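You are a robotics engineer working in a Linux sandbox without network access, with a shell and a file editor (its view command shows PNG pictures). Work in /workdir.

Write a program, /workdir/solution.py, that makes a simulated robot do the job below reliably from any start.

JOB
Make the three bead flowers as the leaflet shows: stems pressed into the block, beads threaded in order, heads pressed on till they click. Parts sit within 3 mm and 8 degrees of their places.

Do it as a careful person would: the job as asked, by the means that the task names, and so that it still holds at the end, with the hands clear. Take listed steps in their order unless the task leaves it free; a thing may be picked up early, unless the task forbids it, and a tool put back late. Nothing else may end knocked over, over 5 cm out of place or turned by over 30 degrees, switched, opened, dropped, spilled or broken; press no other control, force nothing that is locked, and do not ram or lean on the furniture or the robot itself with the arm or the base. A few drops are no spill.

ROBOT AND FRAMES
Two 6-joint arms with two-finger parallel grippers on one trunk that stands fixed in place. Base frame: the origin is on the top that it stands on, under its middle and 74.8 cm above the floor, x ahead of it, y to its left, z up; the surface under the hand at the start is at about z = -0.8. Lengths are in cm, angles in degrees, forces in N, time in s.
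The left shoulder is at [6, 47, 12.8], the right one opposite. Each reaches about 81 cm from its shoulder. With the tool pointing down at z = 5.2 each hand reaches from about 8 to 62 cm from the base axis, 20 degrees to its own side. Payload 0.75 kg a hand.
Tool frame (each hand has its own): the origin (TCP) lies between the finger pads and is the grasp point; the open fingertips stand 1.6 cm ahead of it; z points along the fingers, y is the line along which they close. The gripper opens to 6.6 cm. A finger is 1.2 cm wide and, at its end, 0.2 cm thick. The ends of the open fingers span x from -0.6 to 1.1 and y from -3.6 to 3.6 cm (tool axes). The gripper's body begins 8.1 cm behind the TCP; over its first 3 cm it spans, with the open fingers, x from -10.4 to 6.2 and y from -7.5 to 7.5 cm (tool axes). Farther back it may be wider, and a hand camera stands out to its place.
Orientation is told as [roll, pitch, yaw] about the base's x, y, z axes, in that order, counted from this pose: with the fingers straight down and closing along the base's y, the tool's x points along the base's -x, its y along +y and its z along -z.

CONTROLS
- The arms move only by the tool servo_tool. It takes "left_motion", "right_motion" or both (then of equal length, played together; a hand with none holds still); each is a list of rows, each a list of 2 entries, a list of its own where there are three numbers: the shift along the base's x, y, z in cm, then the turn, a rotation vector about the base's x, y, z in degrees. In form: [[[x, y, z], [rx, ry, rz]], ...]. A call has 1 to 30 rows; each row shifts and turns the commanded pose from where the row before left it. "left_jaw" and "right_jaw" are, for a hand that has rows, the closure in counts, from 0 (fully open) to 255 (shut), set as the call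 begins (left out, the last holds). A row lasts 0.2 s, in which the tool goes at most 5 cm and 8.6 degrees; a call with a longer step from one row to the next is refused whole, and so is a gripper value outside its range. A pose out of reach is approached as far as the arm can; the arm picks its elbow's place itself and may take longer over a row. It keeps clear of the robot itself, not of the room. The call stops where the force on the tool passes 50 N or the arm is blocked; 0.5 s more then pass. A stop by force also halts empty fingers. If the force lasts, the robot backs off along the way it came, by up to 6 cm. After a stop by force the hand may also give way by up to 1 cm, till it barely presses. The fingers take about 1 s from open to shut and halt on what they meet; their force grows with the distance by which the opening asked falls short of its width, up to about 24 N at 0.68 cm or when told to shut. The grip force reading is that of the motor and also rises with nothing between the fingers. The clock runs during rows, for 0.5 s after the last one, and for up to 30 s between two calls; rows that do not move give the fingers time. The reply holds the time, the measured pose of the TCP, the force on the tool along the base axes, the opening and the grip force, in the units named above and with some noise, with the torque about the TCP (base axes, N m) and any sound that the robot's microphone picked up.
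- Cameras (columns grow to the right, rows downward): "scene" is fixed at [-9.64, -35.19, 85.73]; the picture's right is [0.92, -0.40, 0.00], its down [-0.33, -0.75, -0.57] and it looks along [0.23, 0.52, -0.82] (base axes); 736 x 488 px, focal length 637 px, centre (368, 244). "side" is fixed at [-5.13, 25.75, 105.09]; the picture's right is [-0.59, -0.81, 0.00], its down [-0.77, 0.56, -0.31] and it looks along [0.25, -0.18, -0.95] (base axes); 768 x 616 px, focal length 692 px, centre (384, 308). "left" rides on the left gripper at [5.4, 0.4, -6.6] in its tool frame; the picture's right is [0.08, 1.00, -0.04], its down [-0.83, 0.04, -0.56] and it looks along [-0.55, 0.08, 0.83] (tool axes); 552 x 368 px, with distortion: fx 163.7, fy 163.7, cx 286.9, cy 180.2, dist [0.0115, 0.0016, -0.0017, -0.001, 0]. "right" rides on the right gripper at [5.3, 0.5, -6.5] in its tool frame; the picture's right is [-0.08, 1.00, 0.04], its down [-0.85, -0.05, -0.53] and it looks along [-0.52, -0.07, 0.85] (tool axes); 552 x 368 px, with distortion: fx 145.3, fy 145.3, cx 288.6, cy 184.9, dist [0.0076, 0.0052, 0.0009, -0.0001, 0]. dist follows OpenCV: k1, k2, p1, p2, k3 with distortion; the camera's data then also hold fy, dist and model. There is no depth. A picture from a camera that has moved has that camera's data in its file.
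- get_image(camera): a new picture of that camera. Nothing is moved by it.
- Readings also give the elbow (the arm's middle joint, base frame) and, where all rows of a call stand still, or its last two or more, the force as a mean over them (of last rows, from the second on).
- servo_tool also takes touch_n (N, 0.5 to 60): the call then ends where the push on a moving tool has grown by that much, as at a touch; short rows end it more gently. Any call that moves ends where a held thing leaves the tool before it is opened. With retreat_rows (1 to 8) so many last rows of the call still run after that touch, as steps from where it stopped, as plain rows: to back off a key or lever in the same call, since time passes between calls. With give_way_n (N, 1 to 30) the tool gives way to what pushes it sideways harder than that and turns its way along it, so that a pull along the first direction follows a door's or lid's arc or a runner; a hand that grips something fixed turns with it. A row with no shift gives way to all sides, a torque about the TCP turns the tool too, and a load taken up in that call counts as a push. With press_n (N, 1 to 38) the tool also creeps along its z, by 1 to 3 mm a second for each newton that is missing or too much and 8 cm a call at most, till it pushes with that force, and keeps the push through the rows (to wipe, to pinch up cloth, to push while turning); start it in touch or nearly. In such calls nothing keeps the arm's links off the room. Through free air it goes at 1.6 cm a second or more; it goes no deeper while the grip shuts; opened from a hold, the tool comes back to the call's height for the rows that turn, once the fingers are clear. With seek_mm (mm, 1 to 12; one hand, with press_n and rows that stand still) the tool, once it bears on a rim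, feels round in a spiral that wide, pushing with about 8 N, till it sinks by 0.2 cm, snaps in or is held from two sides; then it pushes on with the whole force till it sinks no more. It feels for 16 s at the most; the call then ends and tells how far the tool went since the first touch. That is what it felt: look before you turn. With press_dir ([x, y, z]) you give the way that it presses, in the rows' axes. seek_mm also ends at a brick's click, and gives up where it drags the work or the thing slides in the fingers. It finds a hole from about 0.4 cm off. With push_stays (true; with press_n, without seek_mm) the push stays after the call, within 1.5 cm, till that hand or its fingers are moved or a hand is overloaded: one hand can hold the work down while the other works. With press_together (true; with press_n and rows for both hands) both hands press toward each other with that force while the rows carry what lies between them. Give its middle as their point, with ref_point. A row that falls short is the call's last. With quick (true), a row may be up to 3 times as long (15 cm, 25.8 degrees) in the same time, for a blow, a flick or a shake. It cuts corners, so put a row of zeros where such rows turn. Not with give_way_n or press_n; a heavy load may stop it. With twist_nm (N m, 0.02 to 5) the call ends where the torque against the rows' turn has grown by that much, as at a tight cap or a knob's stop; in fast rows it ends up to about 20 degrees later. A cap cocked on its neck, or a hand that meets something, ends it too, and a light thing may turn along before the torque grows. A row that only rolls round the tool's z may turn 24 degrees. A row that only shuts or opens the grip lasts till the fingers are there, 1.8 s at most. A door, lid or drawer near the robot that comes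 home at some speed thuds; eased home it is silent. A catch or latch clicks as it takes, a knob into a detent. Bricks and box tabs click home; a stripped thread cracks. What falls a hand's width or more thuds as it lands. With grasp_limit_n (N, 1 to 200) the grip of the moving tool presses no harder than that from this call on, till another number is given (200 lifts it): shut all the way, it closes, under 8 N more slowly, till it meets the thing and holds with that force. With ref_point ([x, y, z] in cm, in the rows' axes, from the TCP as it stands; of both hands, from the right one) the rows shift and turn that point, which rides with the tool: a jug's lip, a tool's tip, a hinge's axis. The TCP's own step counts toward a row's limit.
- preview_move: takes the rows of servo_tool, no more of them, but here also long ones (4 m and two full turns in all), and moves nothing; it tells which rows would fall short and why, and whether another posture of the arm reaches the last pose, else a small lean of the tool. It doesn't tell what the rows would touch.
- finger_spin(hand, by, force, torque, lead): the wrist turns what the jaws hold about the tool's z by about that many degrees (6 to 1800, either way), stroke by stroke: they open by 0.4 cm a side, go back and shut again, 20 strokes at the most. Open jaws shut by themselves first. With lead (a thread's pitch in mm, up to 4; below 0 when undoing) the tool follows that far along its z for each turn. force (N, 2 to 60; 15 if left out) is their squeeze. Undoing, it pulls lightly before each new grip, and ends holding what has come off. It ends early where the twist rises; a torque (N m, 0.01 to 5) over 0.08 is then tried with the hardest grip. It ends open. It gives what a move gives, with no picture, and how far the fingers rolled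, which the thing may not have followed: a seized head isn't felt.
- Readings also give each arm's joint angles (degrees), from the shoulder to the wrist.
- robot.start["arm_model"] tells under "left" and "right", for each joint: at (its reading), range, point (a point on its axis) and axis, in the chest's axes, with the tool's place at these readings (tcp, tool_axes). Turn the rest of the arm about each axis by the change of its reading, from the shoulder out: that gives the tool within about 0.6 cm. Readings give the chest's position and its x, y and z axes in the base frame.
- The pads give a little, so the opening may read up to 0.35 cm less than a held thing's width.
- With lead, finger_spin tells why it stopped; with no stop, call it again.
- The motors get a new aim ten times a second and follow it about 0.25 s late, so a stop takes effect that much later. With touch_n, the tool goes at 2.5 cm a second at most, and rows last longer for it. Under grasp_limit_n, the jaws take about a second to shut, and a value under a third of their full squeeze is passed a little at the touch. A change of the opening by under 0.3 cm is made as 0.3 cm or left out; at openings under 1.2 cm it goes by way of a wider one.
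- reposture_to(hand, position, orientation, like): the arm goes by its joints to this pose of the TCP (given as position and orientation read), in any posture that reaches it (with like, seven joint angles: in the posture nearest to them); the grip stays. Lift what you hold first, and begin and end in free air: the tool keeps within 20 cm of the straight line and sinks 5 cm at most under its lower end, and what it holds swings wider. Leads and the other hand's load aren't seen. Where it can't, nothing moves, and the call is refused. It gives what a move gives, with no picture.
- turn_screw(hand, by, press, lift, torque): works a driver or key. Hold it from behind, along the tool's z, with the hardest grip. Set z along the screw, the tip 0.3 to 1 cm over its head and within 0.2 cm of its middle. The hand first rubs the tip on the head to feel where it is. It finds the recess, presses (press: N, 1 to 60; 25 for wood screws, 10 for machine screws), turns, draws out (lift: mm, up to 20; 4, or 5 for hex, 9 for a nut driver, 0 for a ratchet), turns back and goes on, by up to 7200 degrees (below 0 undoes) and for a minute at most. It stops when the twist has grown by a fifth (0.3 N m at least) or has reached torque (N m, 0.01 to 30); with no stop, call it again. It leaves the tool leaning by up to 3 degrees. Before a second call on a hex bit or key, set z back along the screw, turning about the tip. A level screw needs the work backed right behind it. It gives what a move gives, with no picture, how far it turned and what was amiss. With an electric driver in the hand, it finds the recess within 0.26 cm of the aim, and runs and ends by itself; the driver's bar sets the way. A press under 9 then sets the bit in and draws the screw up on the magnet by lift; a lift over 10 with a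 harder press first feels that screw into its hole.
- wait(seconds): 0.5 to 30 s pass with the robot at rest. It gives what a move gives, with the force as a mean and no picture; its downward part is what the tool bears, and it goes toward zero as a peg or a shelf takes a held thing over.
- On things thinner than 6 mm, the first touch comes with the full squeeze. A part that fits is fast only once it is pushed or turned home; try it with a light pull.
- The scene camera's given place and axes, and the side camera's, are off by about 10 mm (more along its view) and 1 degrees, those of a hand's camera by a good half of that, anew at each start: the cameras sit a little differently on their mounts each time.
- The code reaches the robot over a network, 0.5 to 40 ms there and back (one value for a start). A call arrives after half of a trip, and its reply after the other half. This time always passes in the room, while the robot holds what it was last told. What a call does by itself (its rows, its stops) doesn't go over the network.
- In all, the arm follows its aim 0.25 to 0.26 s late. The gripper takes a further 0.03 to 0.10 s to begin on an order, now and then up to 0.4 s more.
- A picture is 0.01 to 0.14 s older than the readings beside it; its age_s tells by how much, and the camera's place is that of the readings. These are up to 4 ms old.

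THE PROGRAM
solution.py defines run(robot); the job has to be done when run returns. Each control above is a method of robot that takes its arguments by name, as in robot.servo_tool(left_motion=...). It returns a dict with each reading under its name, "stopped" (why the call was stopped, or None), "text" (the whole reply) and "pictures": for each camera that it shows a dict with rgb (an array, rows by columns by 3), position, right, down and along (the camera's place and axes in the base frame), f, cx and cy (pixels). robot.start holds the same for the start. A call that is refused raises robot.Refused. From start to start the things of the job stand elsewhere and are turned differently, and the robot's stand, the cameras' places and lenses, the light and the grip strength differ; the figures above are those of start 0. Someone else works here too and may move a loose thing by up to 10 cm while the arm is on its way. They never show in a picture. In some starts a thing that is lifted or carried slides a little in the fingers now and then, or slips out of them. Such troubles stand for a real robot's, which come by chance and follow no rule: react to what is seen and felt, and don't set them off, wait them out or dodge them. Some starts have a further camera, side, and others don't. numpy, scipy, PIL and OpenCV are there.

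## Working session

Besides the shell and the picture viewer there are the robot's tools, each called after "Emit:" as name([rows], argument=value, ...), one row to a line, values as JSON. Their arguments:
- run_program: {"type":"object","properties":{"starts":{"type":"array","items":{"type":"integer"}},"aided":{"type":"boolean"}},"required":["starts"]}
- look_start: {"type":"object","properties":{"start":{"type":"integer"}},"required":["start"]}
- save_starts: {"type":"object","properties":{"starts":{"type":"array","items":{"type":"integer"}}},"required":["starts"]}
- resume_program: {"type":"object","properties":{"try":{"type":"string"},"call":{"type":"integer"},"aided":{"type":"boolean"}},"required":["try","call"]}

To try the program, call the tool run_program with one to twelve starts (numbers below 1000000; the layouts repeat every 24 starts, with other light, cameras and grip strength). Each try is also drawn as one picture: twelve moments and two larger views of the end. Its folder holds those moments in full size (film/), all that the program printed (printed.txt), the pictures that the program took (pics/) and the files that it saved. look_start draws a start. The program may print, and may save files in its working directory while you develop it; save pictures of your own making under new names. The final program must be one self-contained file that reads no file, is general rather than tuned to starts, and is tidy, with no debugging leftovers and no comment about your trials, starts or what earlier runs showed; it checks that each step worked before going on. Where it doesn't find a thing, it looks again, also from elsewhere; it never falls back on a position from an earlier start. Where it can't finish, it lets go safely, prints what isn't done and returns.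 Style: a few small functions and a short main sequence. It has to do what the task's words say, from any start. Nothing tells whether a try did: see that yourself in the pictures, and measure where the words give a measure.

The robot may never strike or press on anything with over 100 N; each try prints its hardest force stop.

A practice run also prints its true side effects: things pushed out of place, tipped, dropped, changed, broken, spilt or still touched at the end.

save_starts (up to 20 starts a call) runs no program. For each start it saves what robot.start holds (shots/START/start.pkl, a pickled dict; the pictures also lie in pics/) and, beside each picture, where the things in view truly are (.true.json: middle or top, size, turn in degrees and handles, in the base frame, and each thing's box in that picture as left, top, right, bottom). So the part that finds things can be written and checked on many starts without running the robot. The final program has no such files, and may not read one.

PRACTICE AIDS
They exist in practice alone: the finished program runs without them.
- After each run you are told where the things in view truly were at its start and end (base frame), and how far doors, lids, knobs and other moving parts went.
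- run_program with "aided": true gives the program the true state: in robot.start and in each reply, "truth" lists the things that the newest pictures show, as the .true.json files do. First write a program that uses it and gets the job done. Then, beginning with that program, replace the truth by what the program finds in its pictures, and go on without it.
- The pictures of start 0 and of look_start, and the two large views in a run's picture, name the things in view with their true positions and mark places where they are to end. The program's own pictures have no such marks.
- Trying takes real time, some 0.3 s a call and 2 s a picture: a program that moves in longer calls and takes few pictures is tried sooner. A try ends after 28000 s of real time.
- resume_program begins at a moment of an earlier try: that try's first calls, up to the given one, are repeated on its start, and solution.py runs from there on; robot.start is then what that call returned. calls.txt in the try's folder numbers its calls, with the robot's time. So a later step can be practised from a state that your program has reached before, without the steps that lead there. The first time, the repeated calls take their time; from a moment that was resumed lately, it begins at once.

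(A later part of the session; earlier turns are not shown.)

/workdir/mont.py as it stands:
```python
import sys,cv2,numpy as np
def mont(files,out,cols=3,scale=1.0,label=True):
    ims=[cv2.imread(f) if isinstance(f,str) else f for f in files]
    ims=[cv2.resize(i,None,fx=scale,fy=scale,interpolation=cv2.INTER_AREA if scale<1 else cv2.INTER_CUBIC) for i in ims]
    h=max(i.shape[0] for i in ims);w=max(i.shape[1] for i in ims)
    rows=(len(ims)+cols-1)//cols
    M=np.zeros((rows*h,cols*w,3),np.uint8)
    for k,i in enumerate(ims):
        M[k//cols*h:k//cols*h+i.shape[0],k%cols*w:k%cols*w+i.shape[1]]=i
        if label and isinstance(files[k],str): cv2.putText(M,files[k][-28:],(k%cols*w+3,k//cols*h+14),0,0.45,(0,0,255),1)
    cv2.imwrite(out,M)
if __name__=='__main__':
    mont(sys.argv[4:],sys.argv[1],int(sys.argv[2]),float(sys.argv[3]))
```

View /workdir/tmp/a.png

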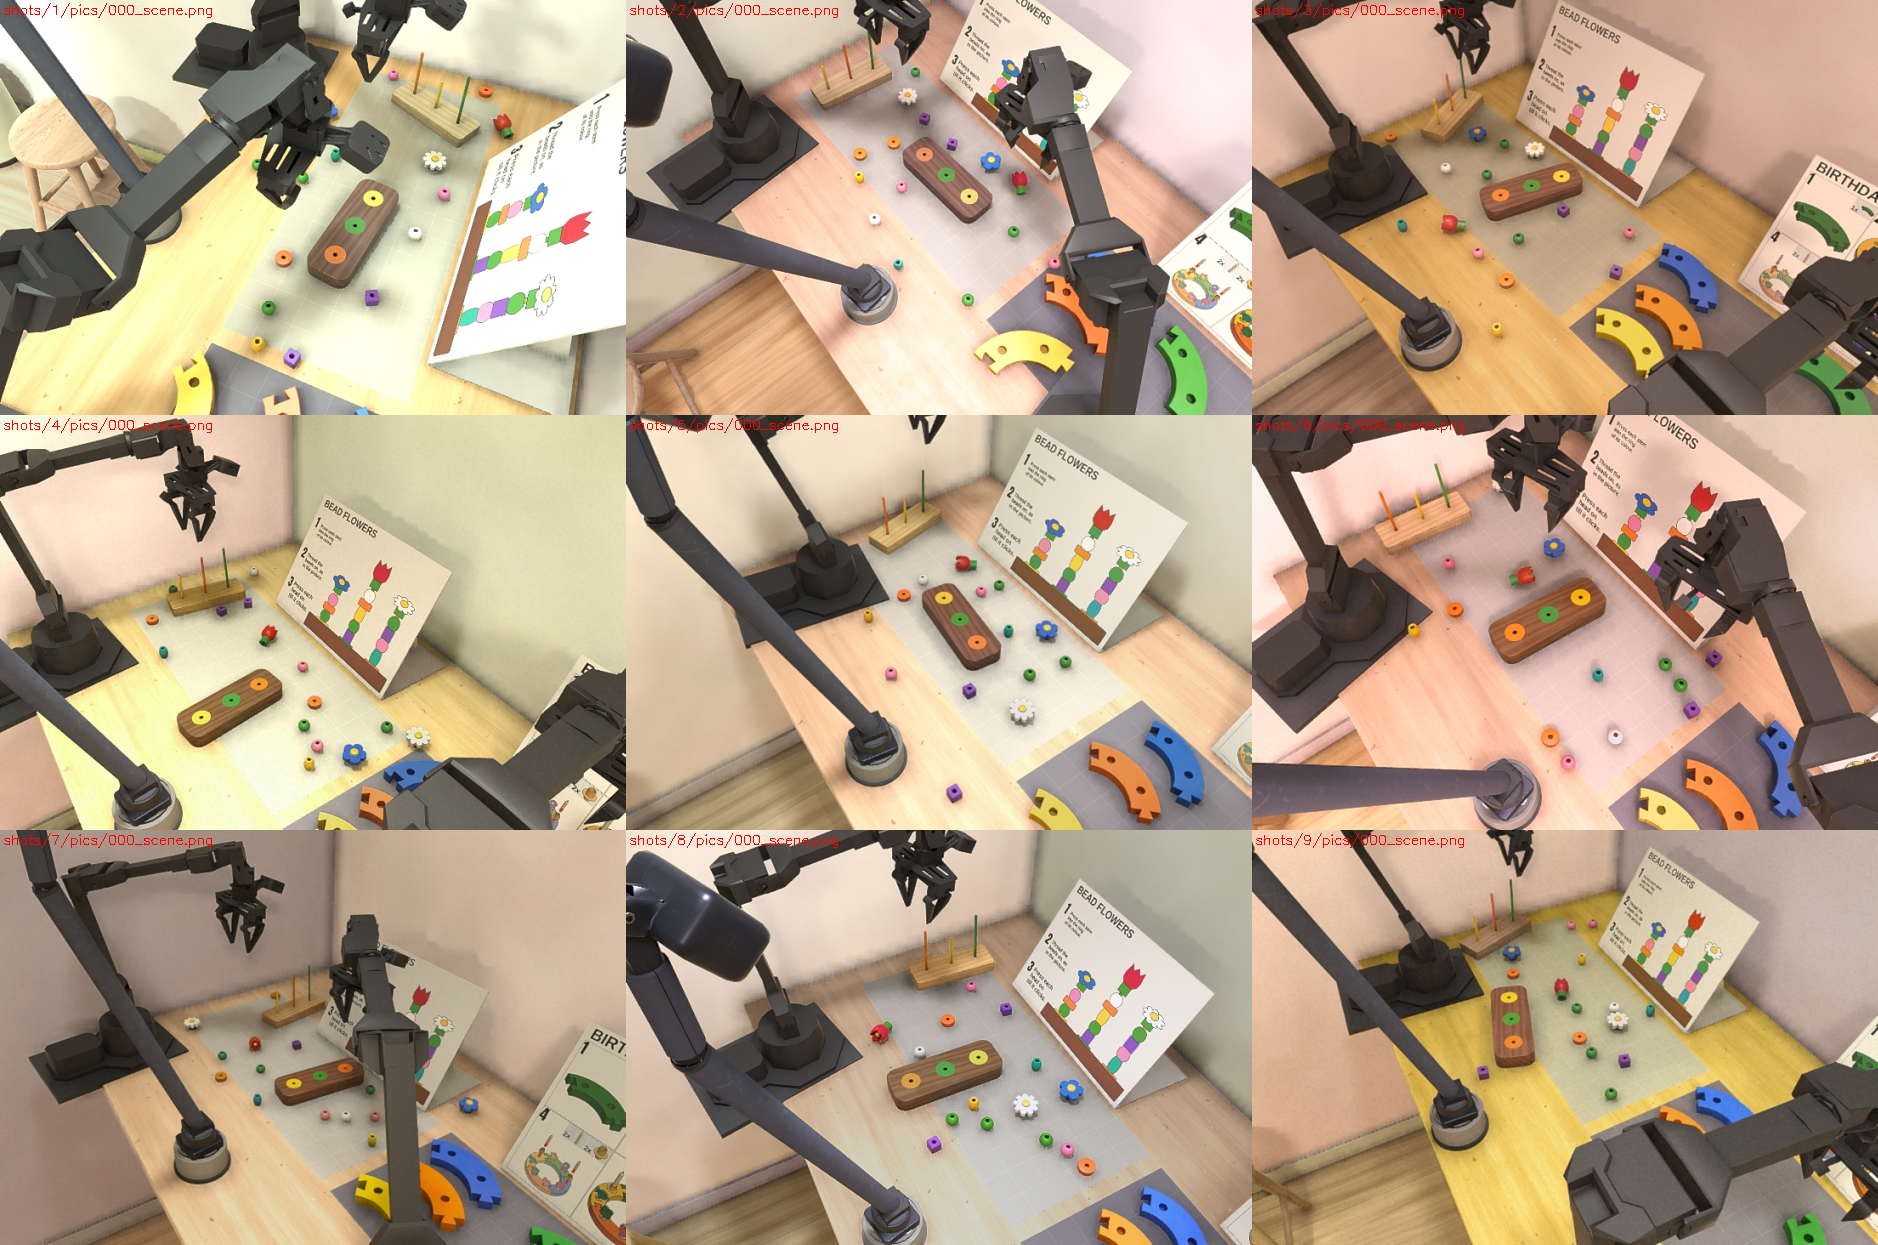

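View /workdir/tmp/b.png

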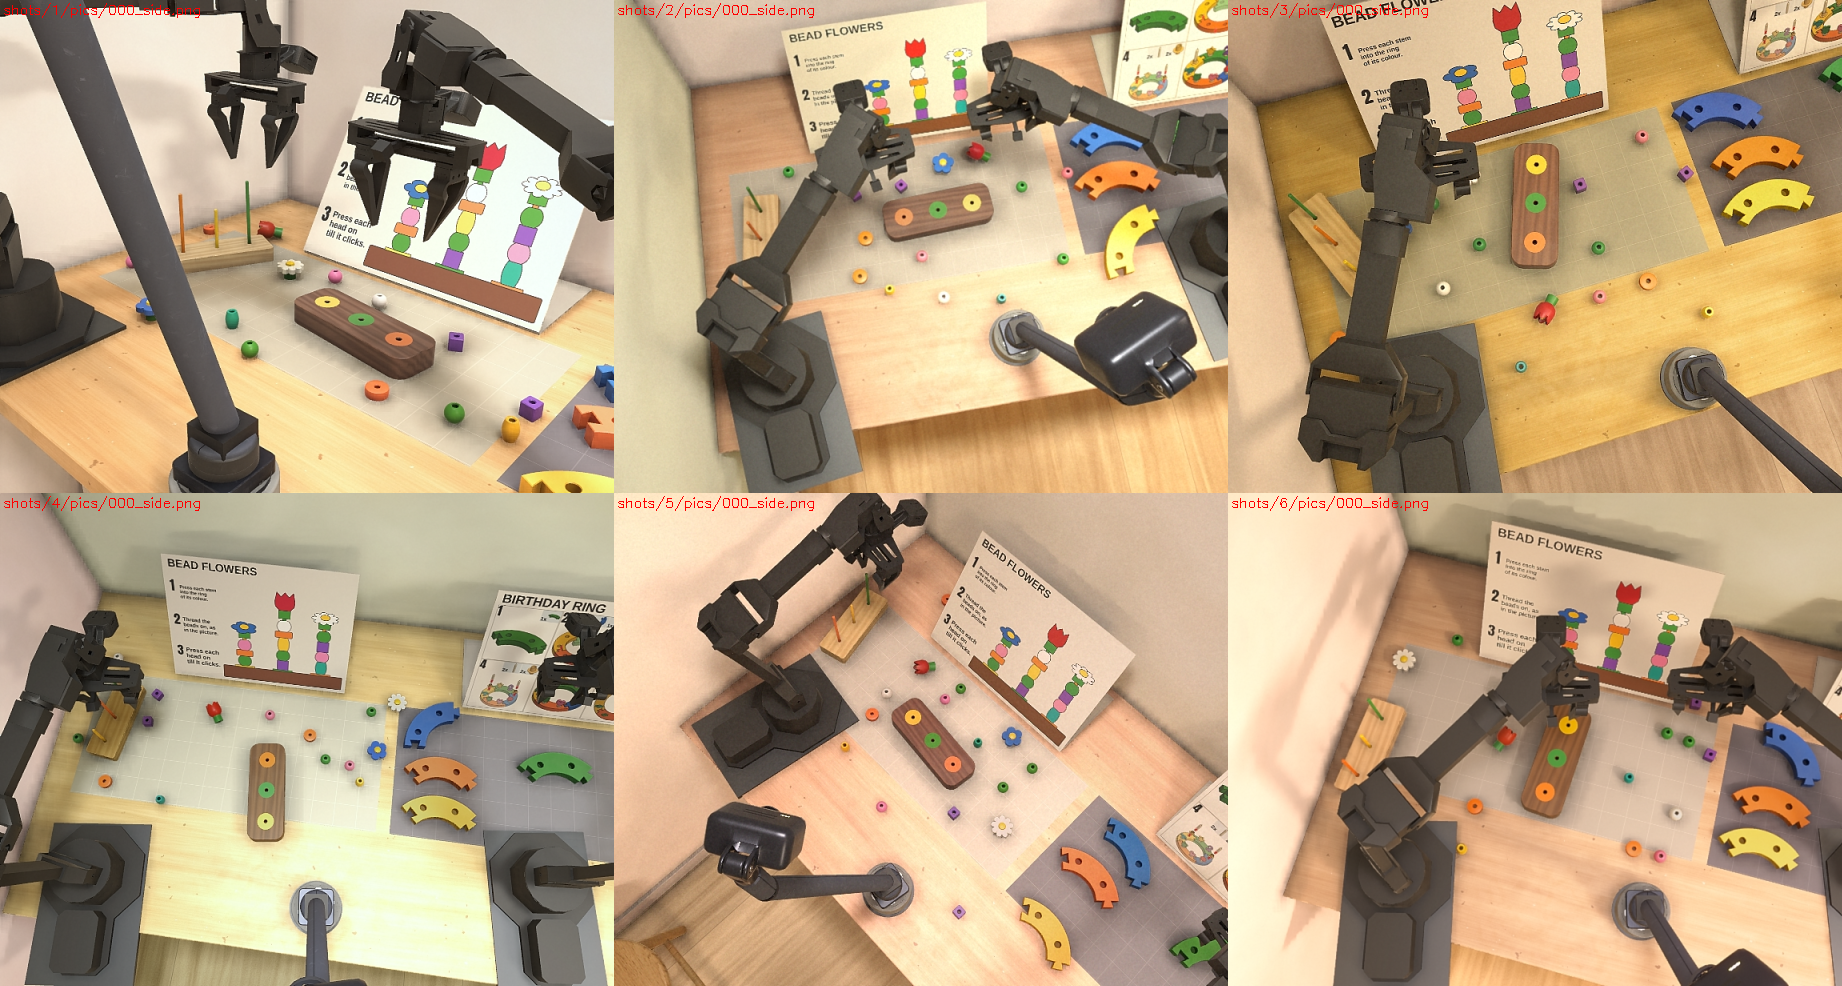

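```bash
cd /workdir; python3 mont.py tmp/a.png 3 0.85 shots/{10,11,12,13,14,15,16,17,18}/pics/000_scene.png
python3 mont.py tmp/b.png 3 0.85 shots/{19,20,21,22,23}/pics/000_scene.png
python3 - <<'E'
import json,pickle,glob
for i in range(24):
    s=pickle.load(open(f'shots/{i}/start.pkl','rb'))
    th={}
    for f in glob.glob(f'shots/{i}/pics/*.true.json'):
        for t in json.load(open(f))['things']:
            th[(t['name'],tuple(t['centre']))]=t
    print(i,list(s['pictures']),s['left_position'],s['right_position'],s['arm_model']['left']['point'][0],s['arm_model']['right']['point'][0],s['pictures']['left']['f'],s['pictures']['right']['f'],len(th))
    if i<6:
      for t in th.values():
        if 'bead' not in t['name'] or t['tilt']>3: print('   ',t['name'],t['centre'],t['size'],t['yaw'],t['tilt'],t['foot_top_z'])
E
```

```text
0 ['scene', 'right', 'left', 'side'] [37.23, 18.96, 21.04] [32.76, -12.76, 20.99] [6.0, 47.0, -4.8] [6.0, -47.0, -4.8] 163.7 145.3 16
    flower block [32.2, 12.3, 0.8] [22.2, 8.1, 3.2] -107.0 0 [-0.8, 2.5]
    short stem [45.5, 41.3, 4.4] [0.6, 0.6, 9.1] -24.0 0 [-0.2, 9.0]
    forget-me-not head [31.0, -3.0, 0.7] [4.5, 4.5, 2.9] -91.0 0 [-0.8, 2.2]
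    long stem [50.4, 37.6, 6.7] [0.6, 0.6, 13.8] -126.0 2 [-0.2, 13.6]
1 ['scene', 'right', 'left', 'side'] [32.55, 26.25, 23.88] [28.65, -0.39, 21.03] [6.0, 47.0, -4.8] [6.0, -47.0, -4.8] 212.8 177.2 16
    flower block [35.5, 9.1, 1.1] [21.8, 7.9, 3.2] -101.0 0 [-0.5, 2.6]
    short stem [42.4, 44.0, 4.5] [0.6, 0.6, 9.0] 129.0 0 [0.1, 9.0]
    forget-me-not head [21.3, 36.1, 0.9] [4.5, 4.5, 2.9] -173.0 0 [-0.5, 2.3]
    long stem [47.4, 41.1, 6.8] [0.6, 0.6, 13.5] -119.0 2 [0.1, 13.6]
2 ['scene', 'right', 'left', 'side'] [28.83, 20.7, 31.39] [34.36, -7.06, 21.43] [6.0, 47.0, -4.8] [6.0, -47.0, -4.8] 163.8 187.9 16
    flower block [29.8, 7.4, 1.2] [22.8, 8.3, 3.3] 86.0 0 [-0.4, 2.9]
    short stem [28.1, 45.8, 4.9] [0.6, 0.6, 9.4] 124.0 0 [0.2, 9.6]
    forget-me-not head [40.0, 3.2, 1.1] [4.7, 4.7, 3.0] 86.0 0 [-0.4, 2.6]
    long stem [40.5, 42.9, 7.3] [0.6, 0.6, 14.2] -103.0 2 [0.2, 14.4]
3 ['scene', 'right', 'left', 'side'] [32.24, 37.02, 28.81] [39.42, -46.96, 20.16] [6.0, 47.0, -4.8] [6.0, -47.0, -4.8] 225.6 194.1 16
    flower block [36.2, 21.4, 0.9] [23.5, 8.6, 3.4] 168.0 0 [-0.8, 2.6]
    short stem [29.8, 55.5, 4.6] [0.6, 0.6, 9.7] -80.0 0 [-0.2, 9.5]
    forget-me-not head [36.4, 47.1, 0.7] [4.8, 4.8, 3.1] -136.0 0 [-0.8, 2.3]
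    long stem [41.2, 61.9, 7.1] [0.6, 0.6, 14.6] -60.0 2 [-0.2, 14.4]
4 ['scene', 'right', 'left', 'side'] [34.85, 37.6, 26.2] [39.42, -46.96, 20.16] [6.0, 47.0, -4.8] [6.0, -47.0, -4.8] 224.4 174.8 16
    flower block [24.2, 11.1, 1.2] [21.7, 7.9, 3.2] 1.0 0 [-0.3, 2.8]
    short stem [35.3, 48.5, 4.7] [0.6, 0.6, 8.9] 34.0 0 [0.3, 9.2]
    forget-me-not head [34.1, -13.5, 1.1] [4.4, 4.4, 2.9] -19.0 0 [-0.3, 2.5]
    long stem [46.5, 45.4, 7.0] [0.6, 0.6, 13.4] -105.0 2 [0.3, 13.7]
5 ['scene', 'right', 'left', 'side'] [31.26, 48.11, 31.85] [39.41, -46.98, 20.16] [6.0, 47.0, -4.8] [6.0, -47.0, -4.8] 182.6 222.6 16
    flower block [27.0, 21.3, 1.1] [22.8, 8.3, 3.3] -88.0 0 [-0.5, 2.8]
    short stem [29.8, 57.8, 4.8] [0.6, 0.6, 9.4] 89.0 0 [0.1, 9.5]
    forget-me-not head [42.5, 11.8, 1.0] [4.7, 4.7, 3.0] 98.0 0 [-0.5, 2.5]
    long stem [35.8, 60.1, 7.2] [0.6, 0.6, 14.1] -68.0 2 [0.1, 14.2]
6 ['scene', 'right', 'left', 'side'] [30.38, 18.16, 28.26] [34.18, -8.09, 21.45] [6.0, 47.0, -4.8] [6.0, -47.0, -4.8] 198.4 154.3 16
7 ['scene', 'right', 'left', 'side'] [29.96, 29.27, 28.26] [34.79, -4.81, 21.04] [6.0, 47.0, -4.8] [6.0, -47.0, -4.8] 161.6 145.7 16
8 ['scene', 'right', 'left', 'side'] [35.63, 39.31, 28.2] [39.43, -47.0, 20.19] [6.0, 47.0, -4.8] [6.0, -47.0, -4.8] 157.8 214.4 16
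9 ['scene', 'right', 'left', 'side'] [31.66, 49.27, 24.46] [39.44, -46.89, 20.16] [6.0, 47.0, -4.8] [6.0, -47.0, -4.8] 201.2 149.5 16
10 ['scene', 'right', 'left', 'side'] [40.34, 38.01, 26.26] [28.75, 0.16, 21.1] [6.0, 47.0, -4.8] [6.0, -47.0, -4.8] 155.7 157.5 16
11 ['scene', 'right', 'left', 'side'] [36.59, 45.36, 27.59] [39.43, -46.95, 20.13] [6.0, 47.0, -4.8] [6.0, -47.0, -4.8] 167.3 186.1 16
12 ['scene', 'right', 'left', 'side'] [32.35, 37.67, 31.59] [39.44, -46.95, 20.19] [6.0, 47.0, -4.8] [6.0, -47.0, -4.8] 177.7 178.3 16
13 ['scene', 'right', 'left', 'side'] [29.36, 33.98, 26.77] [39.42, -47.03, 20.18] [6.0, 47.0, -4.8] [6.0, -47.0, -4.8] 147.1 186.1 16
14 ['scene', 'right', 'left', 'side'] [36.68, 19.99, 21.33] [27.68, -7.82, 27.01] [6.0, 47.0, -4.8] [6.0, -47.0, -4.8] 166.8 142.3 16
15 ['scene', 'right', 'left', 'side'] [35.22, 39.28, 31.85] [28.57, -1.13, 20.97] [6.0, 47.0, -4.8] [6.0, -47.0, -4.8] 153.2 253.0 16
16 ['scene', 'right', 'left', 'side'] [27.15, 42.64, 27.69] [39.43, -46.99, 20.2] [6.0, 47.0, -4.8] [6.0, -47.0, -4.8] 171.0 161.9 16
17 ['scene', 'right', 'left', 'side'] [31.02, 47.95, 32.83] [39.45, -46.97, 20.15] [6.0, 47.0, -4.8] [6.0, -47.0, -4.8] 208.6 189.3 16
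18 ['scene', 'right', 'left', 'side'] [27.88, 36.91, 29.52] [39.45, -46.94, 20.2] [6.0, 47.0, -4.8] [6.0, -47.0, -4.8] 163.7 176.0 16
19 ['scene', 'right', 'left', 'side'] [29.33, 19.82, 31.0] [34.31, -7.41, 20.97] [6.0, 47.0, -4.8] [6.0, -47.0, -4.8] 168.9 183.9 16
20 ['scene', 'right', 'left', 'side'] [30.02, 29.24, 31.46] [34.91, -3.91, 21.42] [6.0, 47.0, -4.8] [6.0, -47.0, -4.8] 168.1 157.3 16
21 ['scene', 'right', 'left', 'side'] [28.72, 38.27, 30.79] [28.63, 1.12, 20.97] [6.0, 47.0, -4.8] [6.0, -47.0, -4.8] 198.9 167.4 16
22 ['scene', 'right', 'left', 'side'] [37.43, 40.25, 29.93] [39.46, -46.95, 20.2] [6.0, 47.0, -4.8] [6.0, -47.0, -4.8] 177.7 191.7 16
23 ['scene', 'right', 'left', 'side'] [31.19, 48.5, 26.43] [39.41, -46.89, 20.13] [6.0, 47.0, -4.8] [6.0, -47.0, -4.8] 208.6 166.5 16
```

View /workdir/tmp/a.png

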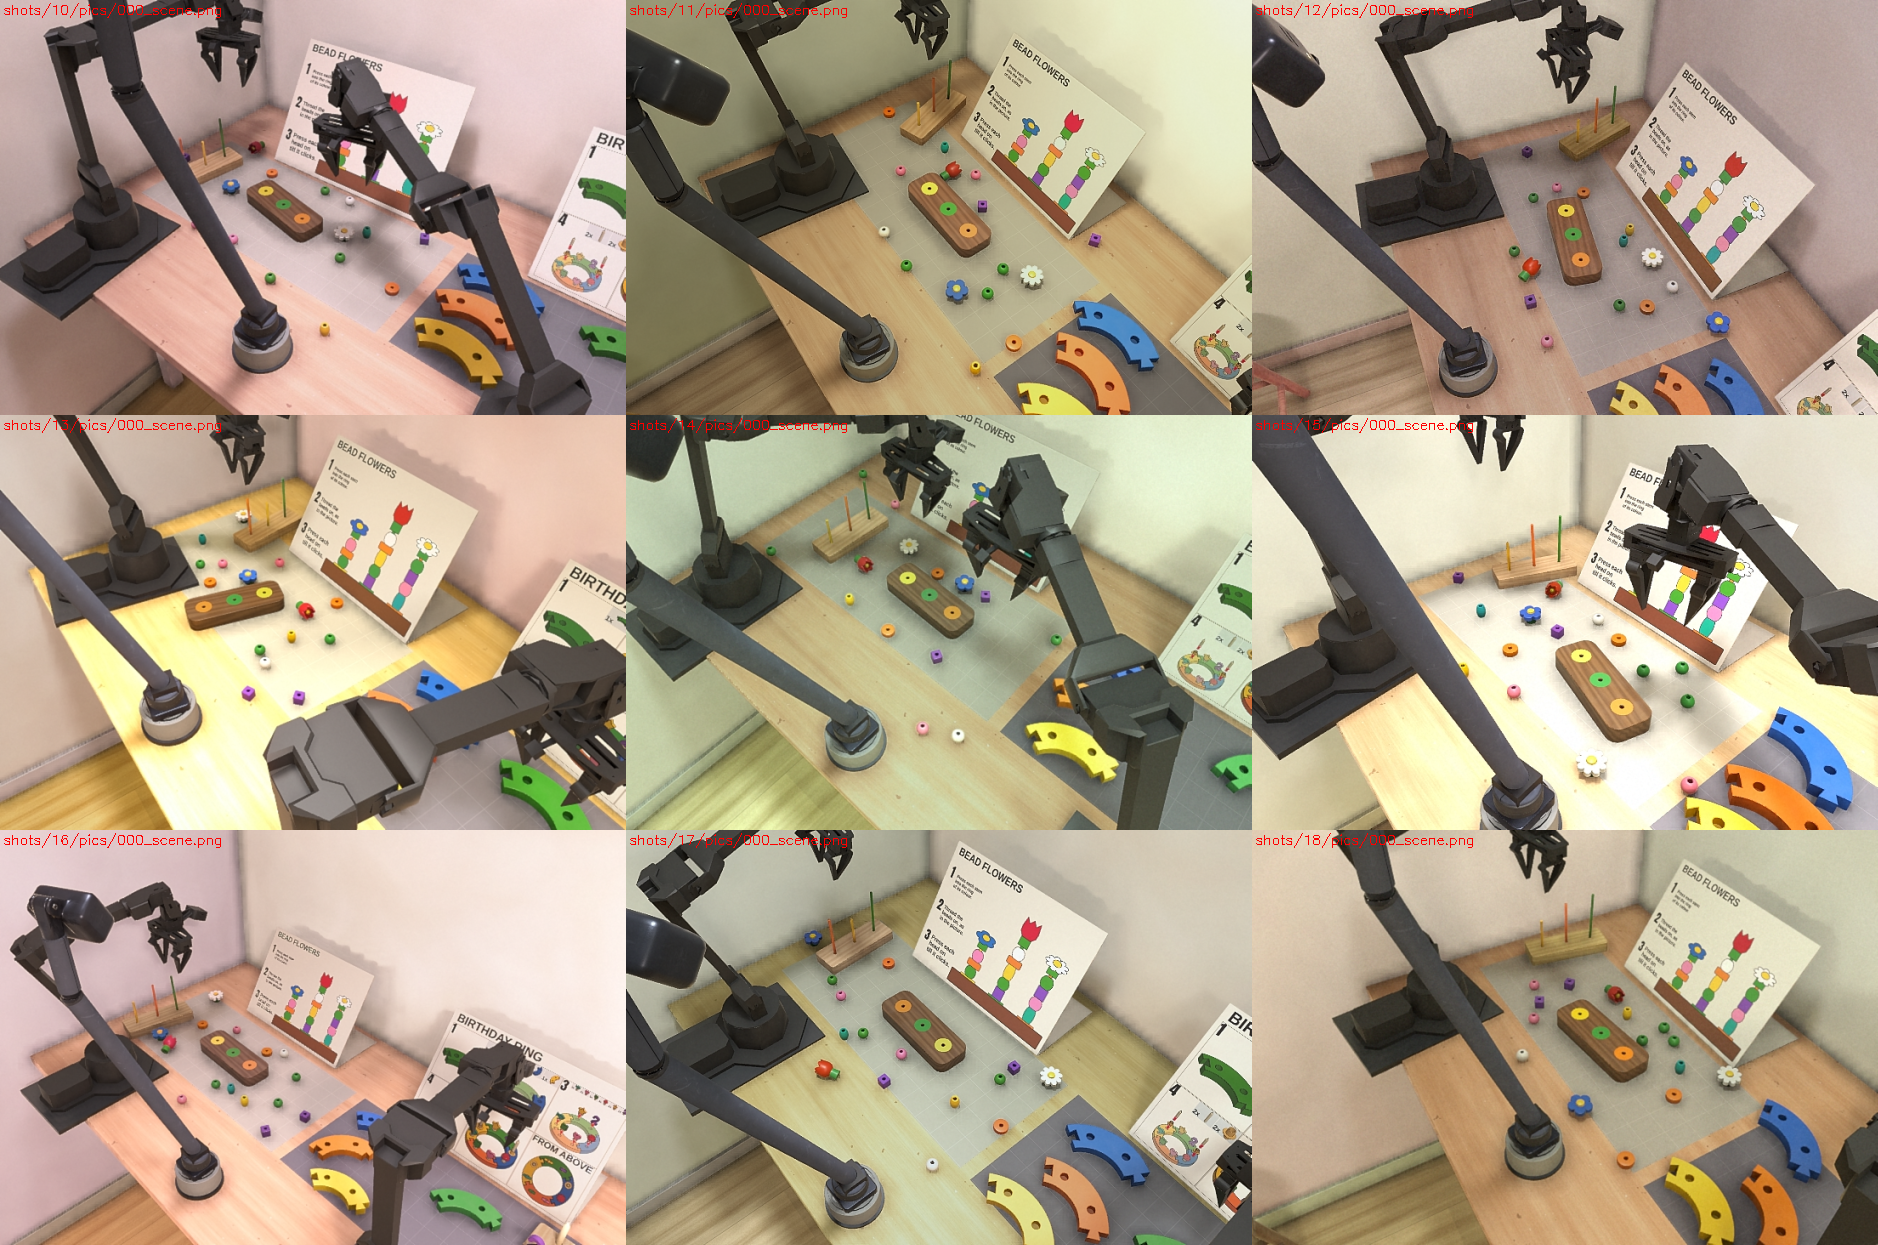

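View /workdir/tmp/b.png

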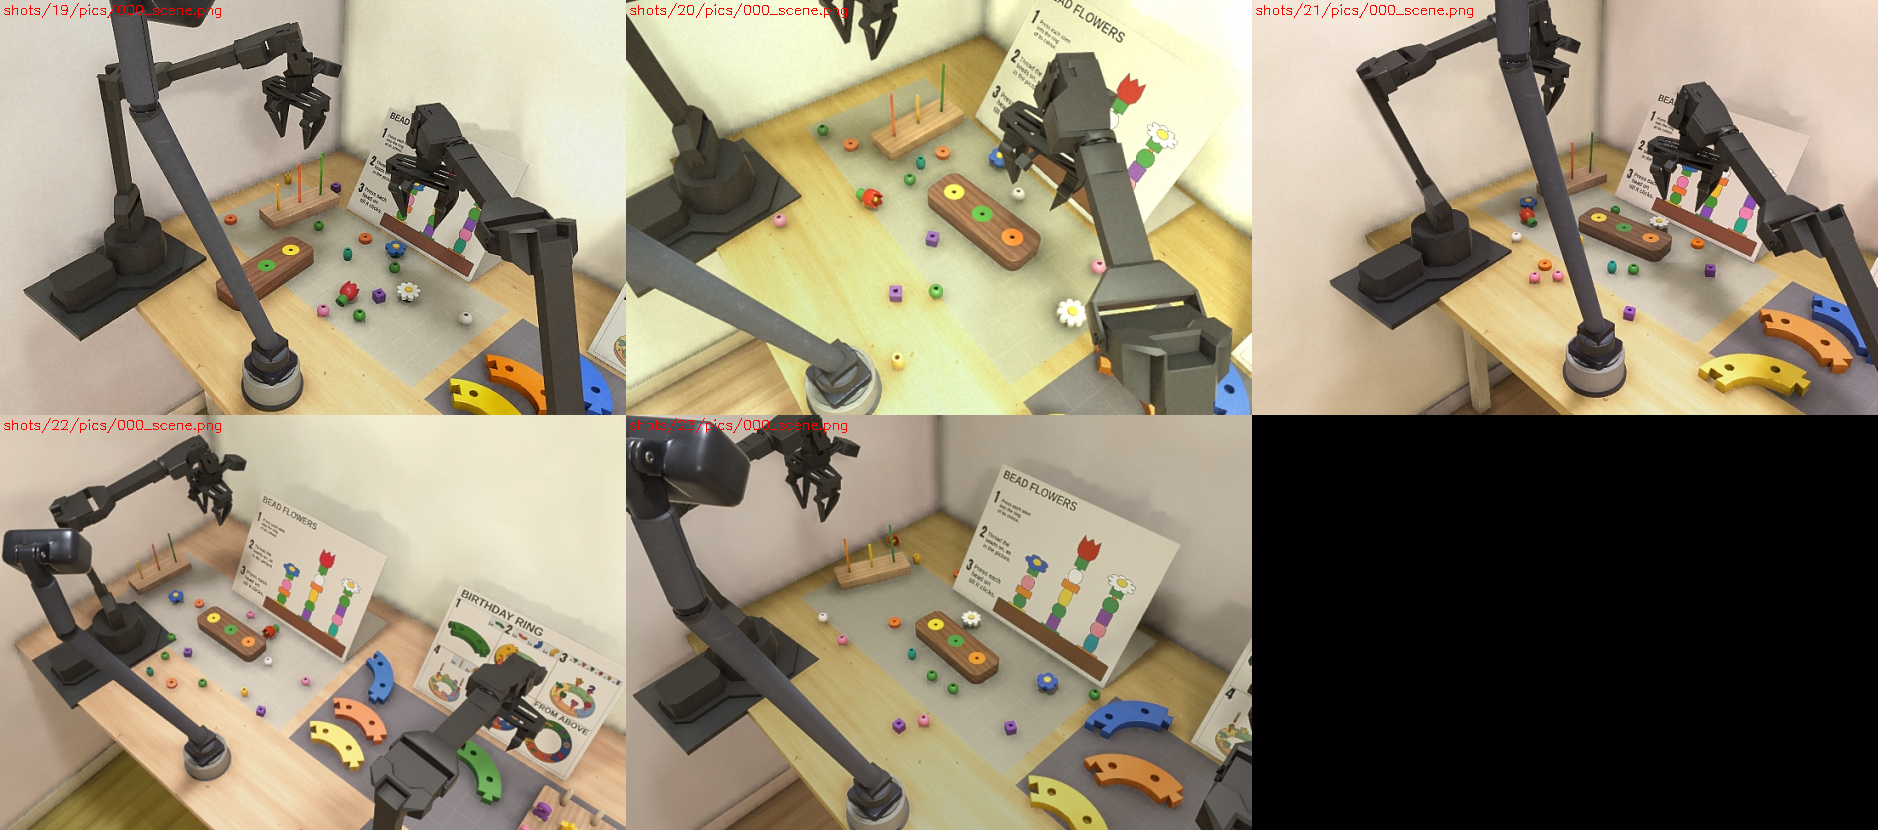

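```bash
cd /workdir; python3 - <<'E'
import cv2
from mont import mont
a=cv2.imread('shots/1/pics/000_side.png')[100:420,380:768]
b=cv2.imread('shots/0/pics/000_side.png')[0:230,70:420]
mont([cv2.resize(a,None,fx=1.4,fy=1.4,interpolation=cv2.INTER_CUBIC),cv2.resize(b,None,fx=1.55,fy=1.55,interpolation=cv2.INTER_CUBIC)]+[f'shots/{i}/pics/000_left.png' for i in (1,2,3,4)],'tmp/a.png',3,1.0)
E
cat > solution.py <<'E'
import numpy as np, time, pickle
def run(robot):
    def show(tag,r,t0):
        print(tag,'%.2f'%(time.time()-t0),r['time'],r['left_position'],r['left_orientation'],r['left_ft_force'],r['left_finger_gap'],r['left_grasp_force'],r['left_joint angles'],r['stopped'],list(r['pictures']))
    print(robot.start.get('truth'))
    Z=[[0,0,0],[0,0,0]]
    def mv(tag,rows,**k):
        t0=time.time(); r=robot.servo_tool(left_motion=rows,**k); show(tag,r,t0); return r
    r=mv('zero',[Z])
    print(r['text']); print(r.keys(), type(r['pictures']))
    mv('zero',[Z])
    for i in range(3): mv('x-2',[[[-2,0,0],[0,0,0]]])
    for i in range(2): mv('zero',[Z]*3)
    for ax in range(3):
        for s in (1,-1):
            for i in range(10):
                d=[0,0,0]; d[ax]=0.1*s
                mv(f'ax{ax} {s}',[[d,[0,0,0]]])
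    mv('down',[[[0,0,-2],[0,0,0]]]*5)
    mv('zero',[Z]*3)
    for j in (0,64,128,192,230,255):
        mv(f'jaw{j}',[Z]*3,left_jaw=j)
        t0=time.time(); r=robot.get_image(camera='left'); print('img',time.time()-t0,r.keys(),r.get('time'))
    print(r['text'])
    t0=time.time(); r=robot.preview_move(left_motion=[[[0,-40,-10],[0,0,0]]]); print(time.time()-t0,r)
    r=robot.wait(seconds=1); print(r['text'])
    print([a for a in dir(robot) if not a.startswith('_')])
E
```

```text
(no output)
```

View /workdir/tmp/a.png

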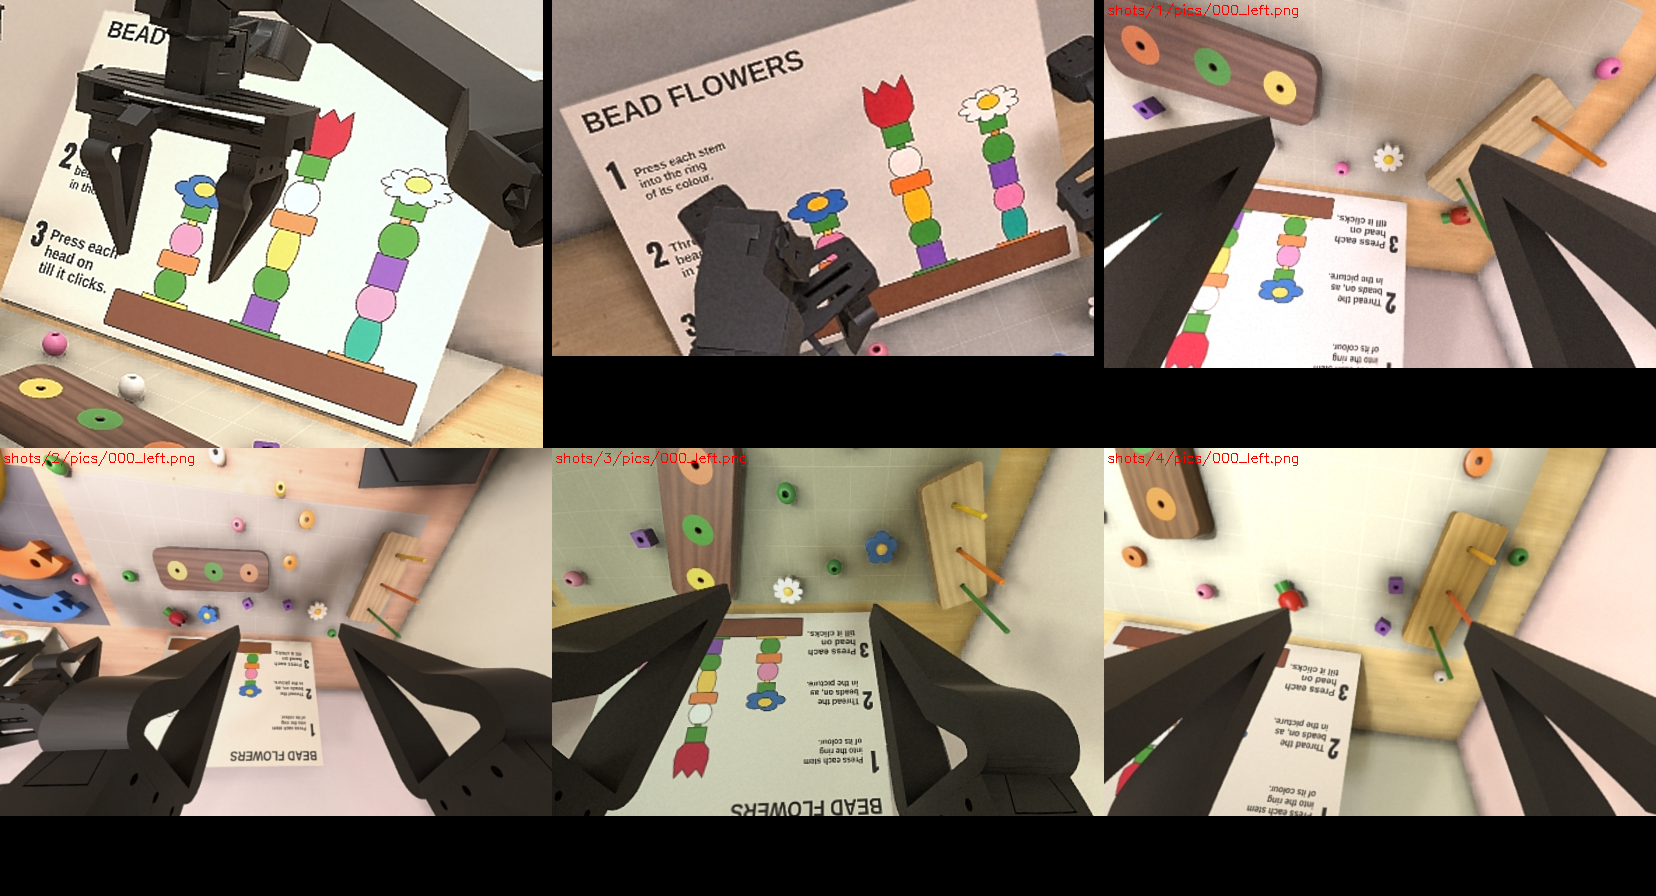

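Emit:
run_program(starts=[0], aided=true)

```text
start 0: the program ran to its end; ended at 60 s after 83 calls; force stops 0; side effects: none; picture: runs/003_start0/film.png
truly, at the start (base frame, cm): flower block middle [32.2, 12.3, 0.8], turned -107.0 degrees; round bead middle [21.5, -0.4, 0.3], turned 167.0 degrees; disc bead middle [13.6, 24.7, -0.2], turned -56.0 degrees; round bead middle [44.3, 11.0, 0.3], turned 152.0 degrees; cube bead middle [0.7, -9.6, 0.2], turned -97.0 degrees; round bead middle [24.9, -5.9, 0.3], turned -177.0 degrees; barrel bead middle [13.4, 11.3, 0.5], turned -71.0 degrees; disc bead middle [12.1, 32.5, -0.2], turned -151.0 degrees; round bead middle [16.1, -12.4, 0.3], turned 88.0 degrees; barrel bead middle [47.4, 20.3, 0.5], turned -8.0 degrees; round bead middle [14.4, 15.7, 0.3], turned 86.0 degrees; cube bead middle [29.2, 36.4, 0.2], turned 78.0 degrees; round bead middle [34.4, -19.0, 0.3], turned -108.0 degrees; short stem middle [45.5, 41.3, 4.4], turned -24.0 degrees; forget-me-not head middle [31.0, -3.0, 0.7], turned -91.0 degrees; long stem middle [50.4, 37.6, 6.7], turned -126.0 degrees
truly, at the end (base frame, cm): flower block middle [32.2, 12.3, 0.8], turned -107.0 degrees; round bead middle [21.5, -0.4, 0.3], turned 167.0 degrees; disc bead middle [13.6, 24.7, -0.2], turned -56.0 degrees; round bead middle [44.3, 11.0, 0.3], turned 152.0 degrees; cube bead middle [0.7, -9.6, 0.2], turned -97.0 degrees; round bead middle [24.9, -5.9, 0.3], turned -177.0 degrees; barrel bead middle [13.4, 11.3, 0.5], turned -71.0 degrees; disc bead middle [12.1, 32.5, -0.2], turned -151.0 degrees; round bead middle [16.1, -12.4, 0.3], turned 88.0 degrees; barrel bead middle [47.4, 20.3, 0.5], turned -8.0 degrees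; round bead middle [14.4, 15.7, 0.3], turned 86.0 degrees; cube bead middle [29.2, 36.4, 0.2], turned 78.0 degrees; round bead middle [34.4, -19.0, 0.3], turned -108.0 degrees; short stem middle [45.5, 41.3, 4.4], turned -24.0 degrees; forget-me-not head middle [31.0, -3.0, 0.7], turned -91.0 degrees; long stem middle [50.4, 37.6, 6.7], turned -126.0 degrees
-0.8, 0.4]}, {'name': 'round bead', 'centre': [44.3, 11.0, 0.3], 'size': [2.5, 2.5, 2.1], 'yaw': 152.0, 'tilt': 0, 'foot_top_z': [-0.8, 1.3]}, {'name': 'cube bead', 'centre': [0.7, -9.6, 0.2], 'size': [2.0, 2.0, 2.0], 'yaw': -97.0, 'tilt': 0, 'foot_top_z': [-0.8, 1.2]}, {'name': 'round bead', 'centre': [24.9, -5.9, 0.3], 'size': [2.5, 2.5, 2.1], 'yaw': -177.0, 'tilt': 0, 'foot_top_z': [-0.8, 1.3]}, {'name': 'barrel bead', 'centre': [13.4, 11.3, 0.5], 'size': [2.0, 2.0, 2.6], 'yaw': -71.0, 'tilt': 0, 'foot_top_z': [-0.8, 1.9]}, {'name': 'disc bead', 'centre': [12.1, 32.5, -0.2], 'size': [3.0, 3.0, 1.2], 'yaw': -151.0, 'tilt': 0, 'foot_top_z': [-0.8, 0.4]}, {'name': 'round bead', 'centre': [16.1, -12.4, 0.3], 'size': [2.5, 2.5, 2.1], 'yaw': 88.0, 'tilt': 0, 'foot_top_z': [-0.8, 1.3]}, {'name': 'barrel bead', 'centre': [47.4, 20.3, 0.5], 'size': [2.0, 2.0, 2.6], 'yaw': -8.0, 'tilt': 0, 'foot_top_z': [-0.8, 1.9]}, {'name': 'round bead', 'centre': [14.4, 15.7, 0.3], 'size': [2.5, 2.5, 2.1], 'yaw': 86.0, 'tilt': 0, 'foot_top_z': [-0.8, 1.3]}, {'name': 'cube bead', 'centre': [29.2, 36.4, 0.2], 'size': [2.0, 2.0, 2.0], 'yaw': 78.0, 'tilt': 0, 'foot_top_z': [-0.8, 1.2]}, {'name': 'round bead', 'centre': [34.4, -19.0, 0.3], 'size': [2.5, 2.5, 2.1], 'yaw': -108.0, 'tilt': 0, 'foot_top_z': [-0.8, 1.3]}, {'name': 'short stem', 'centre': [45.5, 41.3, 4.4], 'size': [0.6, 0.6, 9.1], 'yaw': -24.0, 'tilt': 0, 'foot_top_z': [-0.2, 9.0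]}, {'name': 'forget-me-not head', 'centre': [31.0, -3.0, 0.7], 'size': [4.5, 4.5, 2.9], 'yaw': -91.0, 'tilt': 0, 'foot_top_z': [-0.8, 2.2]}, {'name': 'long stem', 'centre': [50.4, 37.6, 6.7], 'size': [0.6, 0.6, 13.8], 'yaw': -126.0, 'tilt': 2, 'foot_top_z': [-0.2, 13.6]}], 'pictures': {}}
time: 59.5
left_position: [31.17, 19.01, 11.42]
left_orientation: [0.4, 0.4, -0.1]
left_ft_force: [-0.4, 0.4, 1.1]
left_mean force: [-0.07, 0.35, 1.09]
left_wrist_torque: [0.02, -0.06, -0.03]
left_finger_gap: 0.0
left_grasp_force: 19.0
left_joint angles: [48.0, 7.3, 0.0, 103.0, 0.1, 70.3, 47.8]
left_elbow: [12.5, 39.8, 41.79]
right_position: [32.82, -12.71, 20.99]
right_orientation: [-0.7, 0.8, 0.5]
right_ft_force: [1.0, 1.8, 0.9]
right_mean force: [1.57, 2.21, 1.32]
right_wrist_torque: [0.02, 0.1, 0.02]
right_finger_gap: 6.6
right_grasp_force: 0.1
right_joint angles: [51.9, 15.8, 0.0, 72.4, 0.2, 92.8, 51.4]
right_elbow: [14.59, -36.1, 40.0]
chest position: [0.01, -0.0, 12.8]
chest axes: [[1.0, 0.0, 0.0], [0.0, 1.0, 0.0], [0.0, 0.0, 1.0]]
['Refused', 'start']
```

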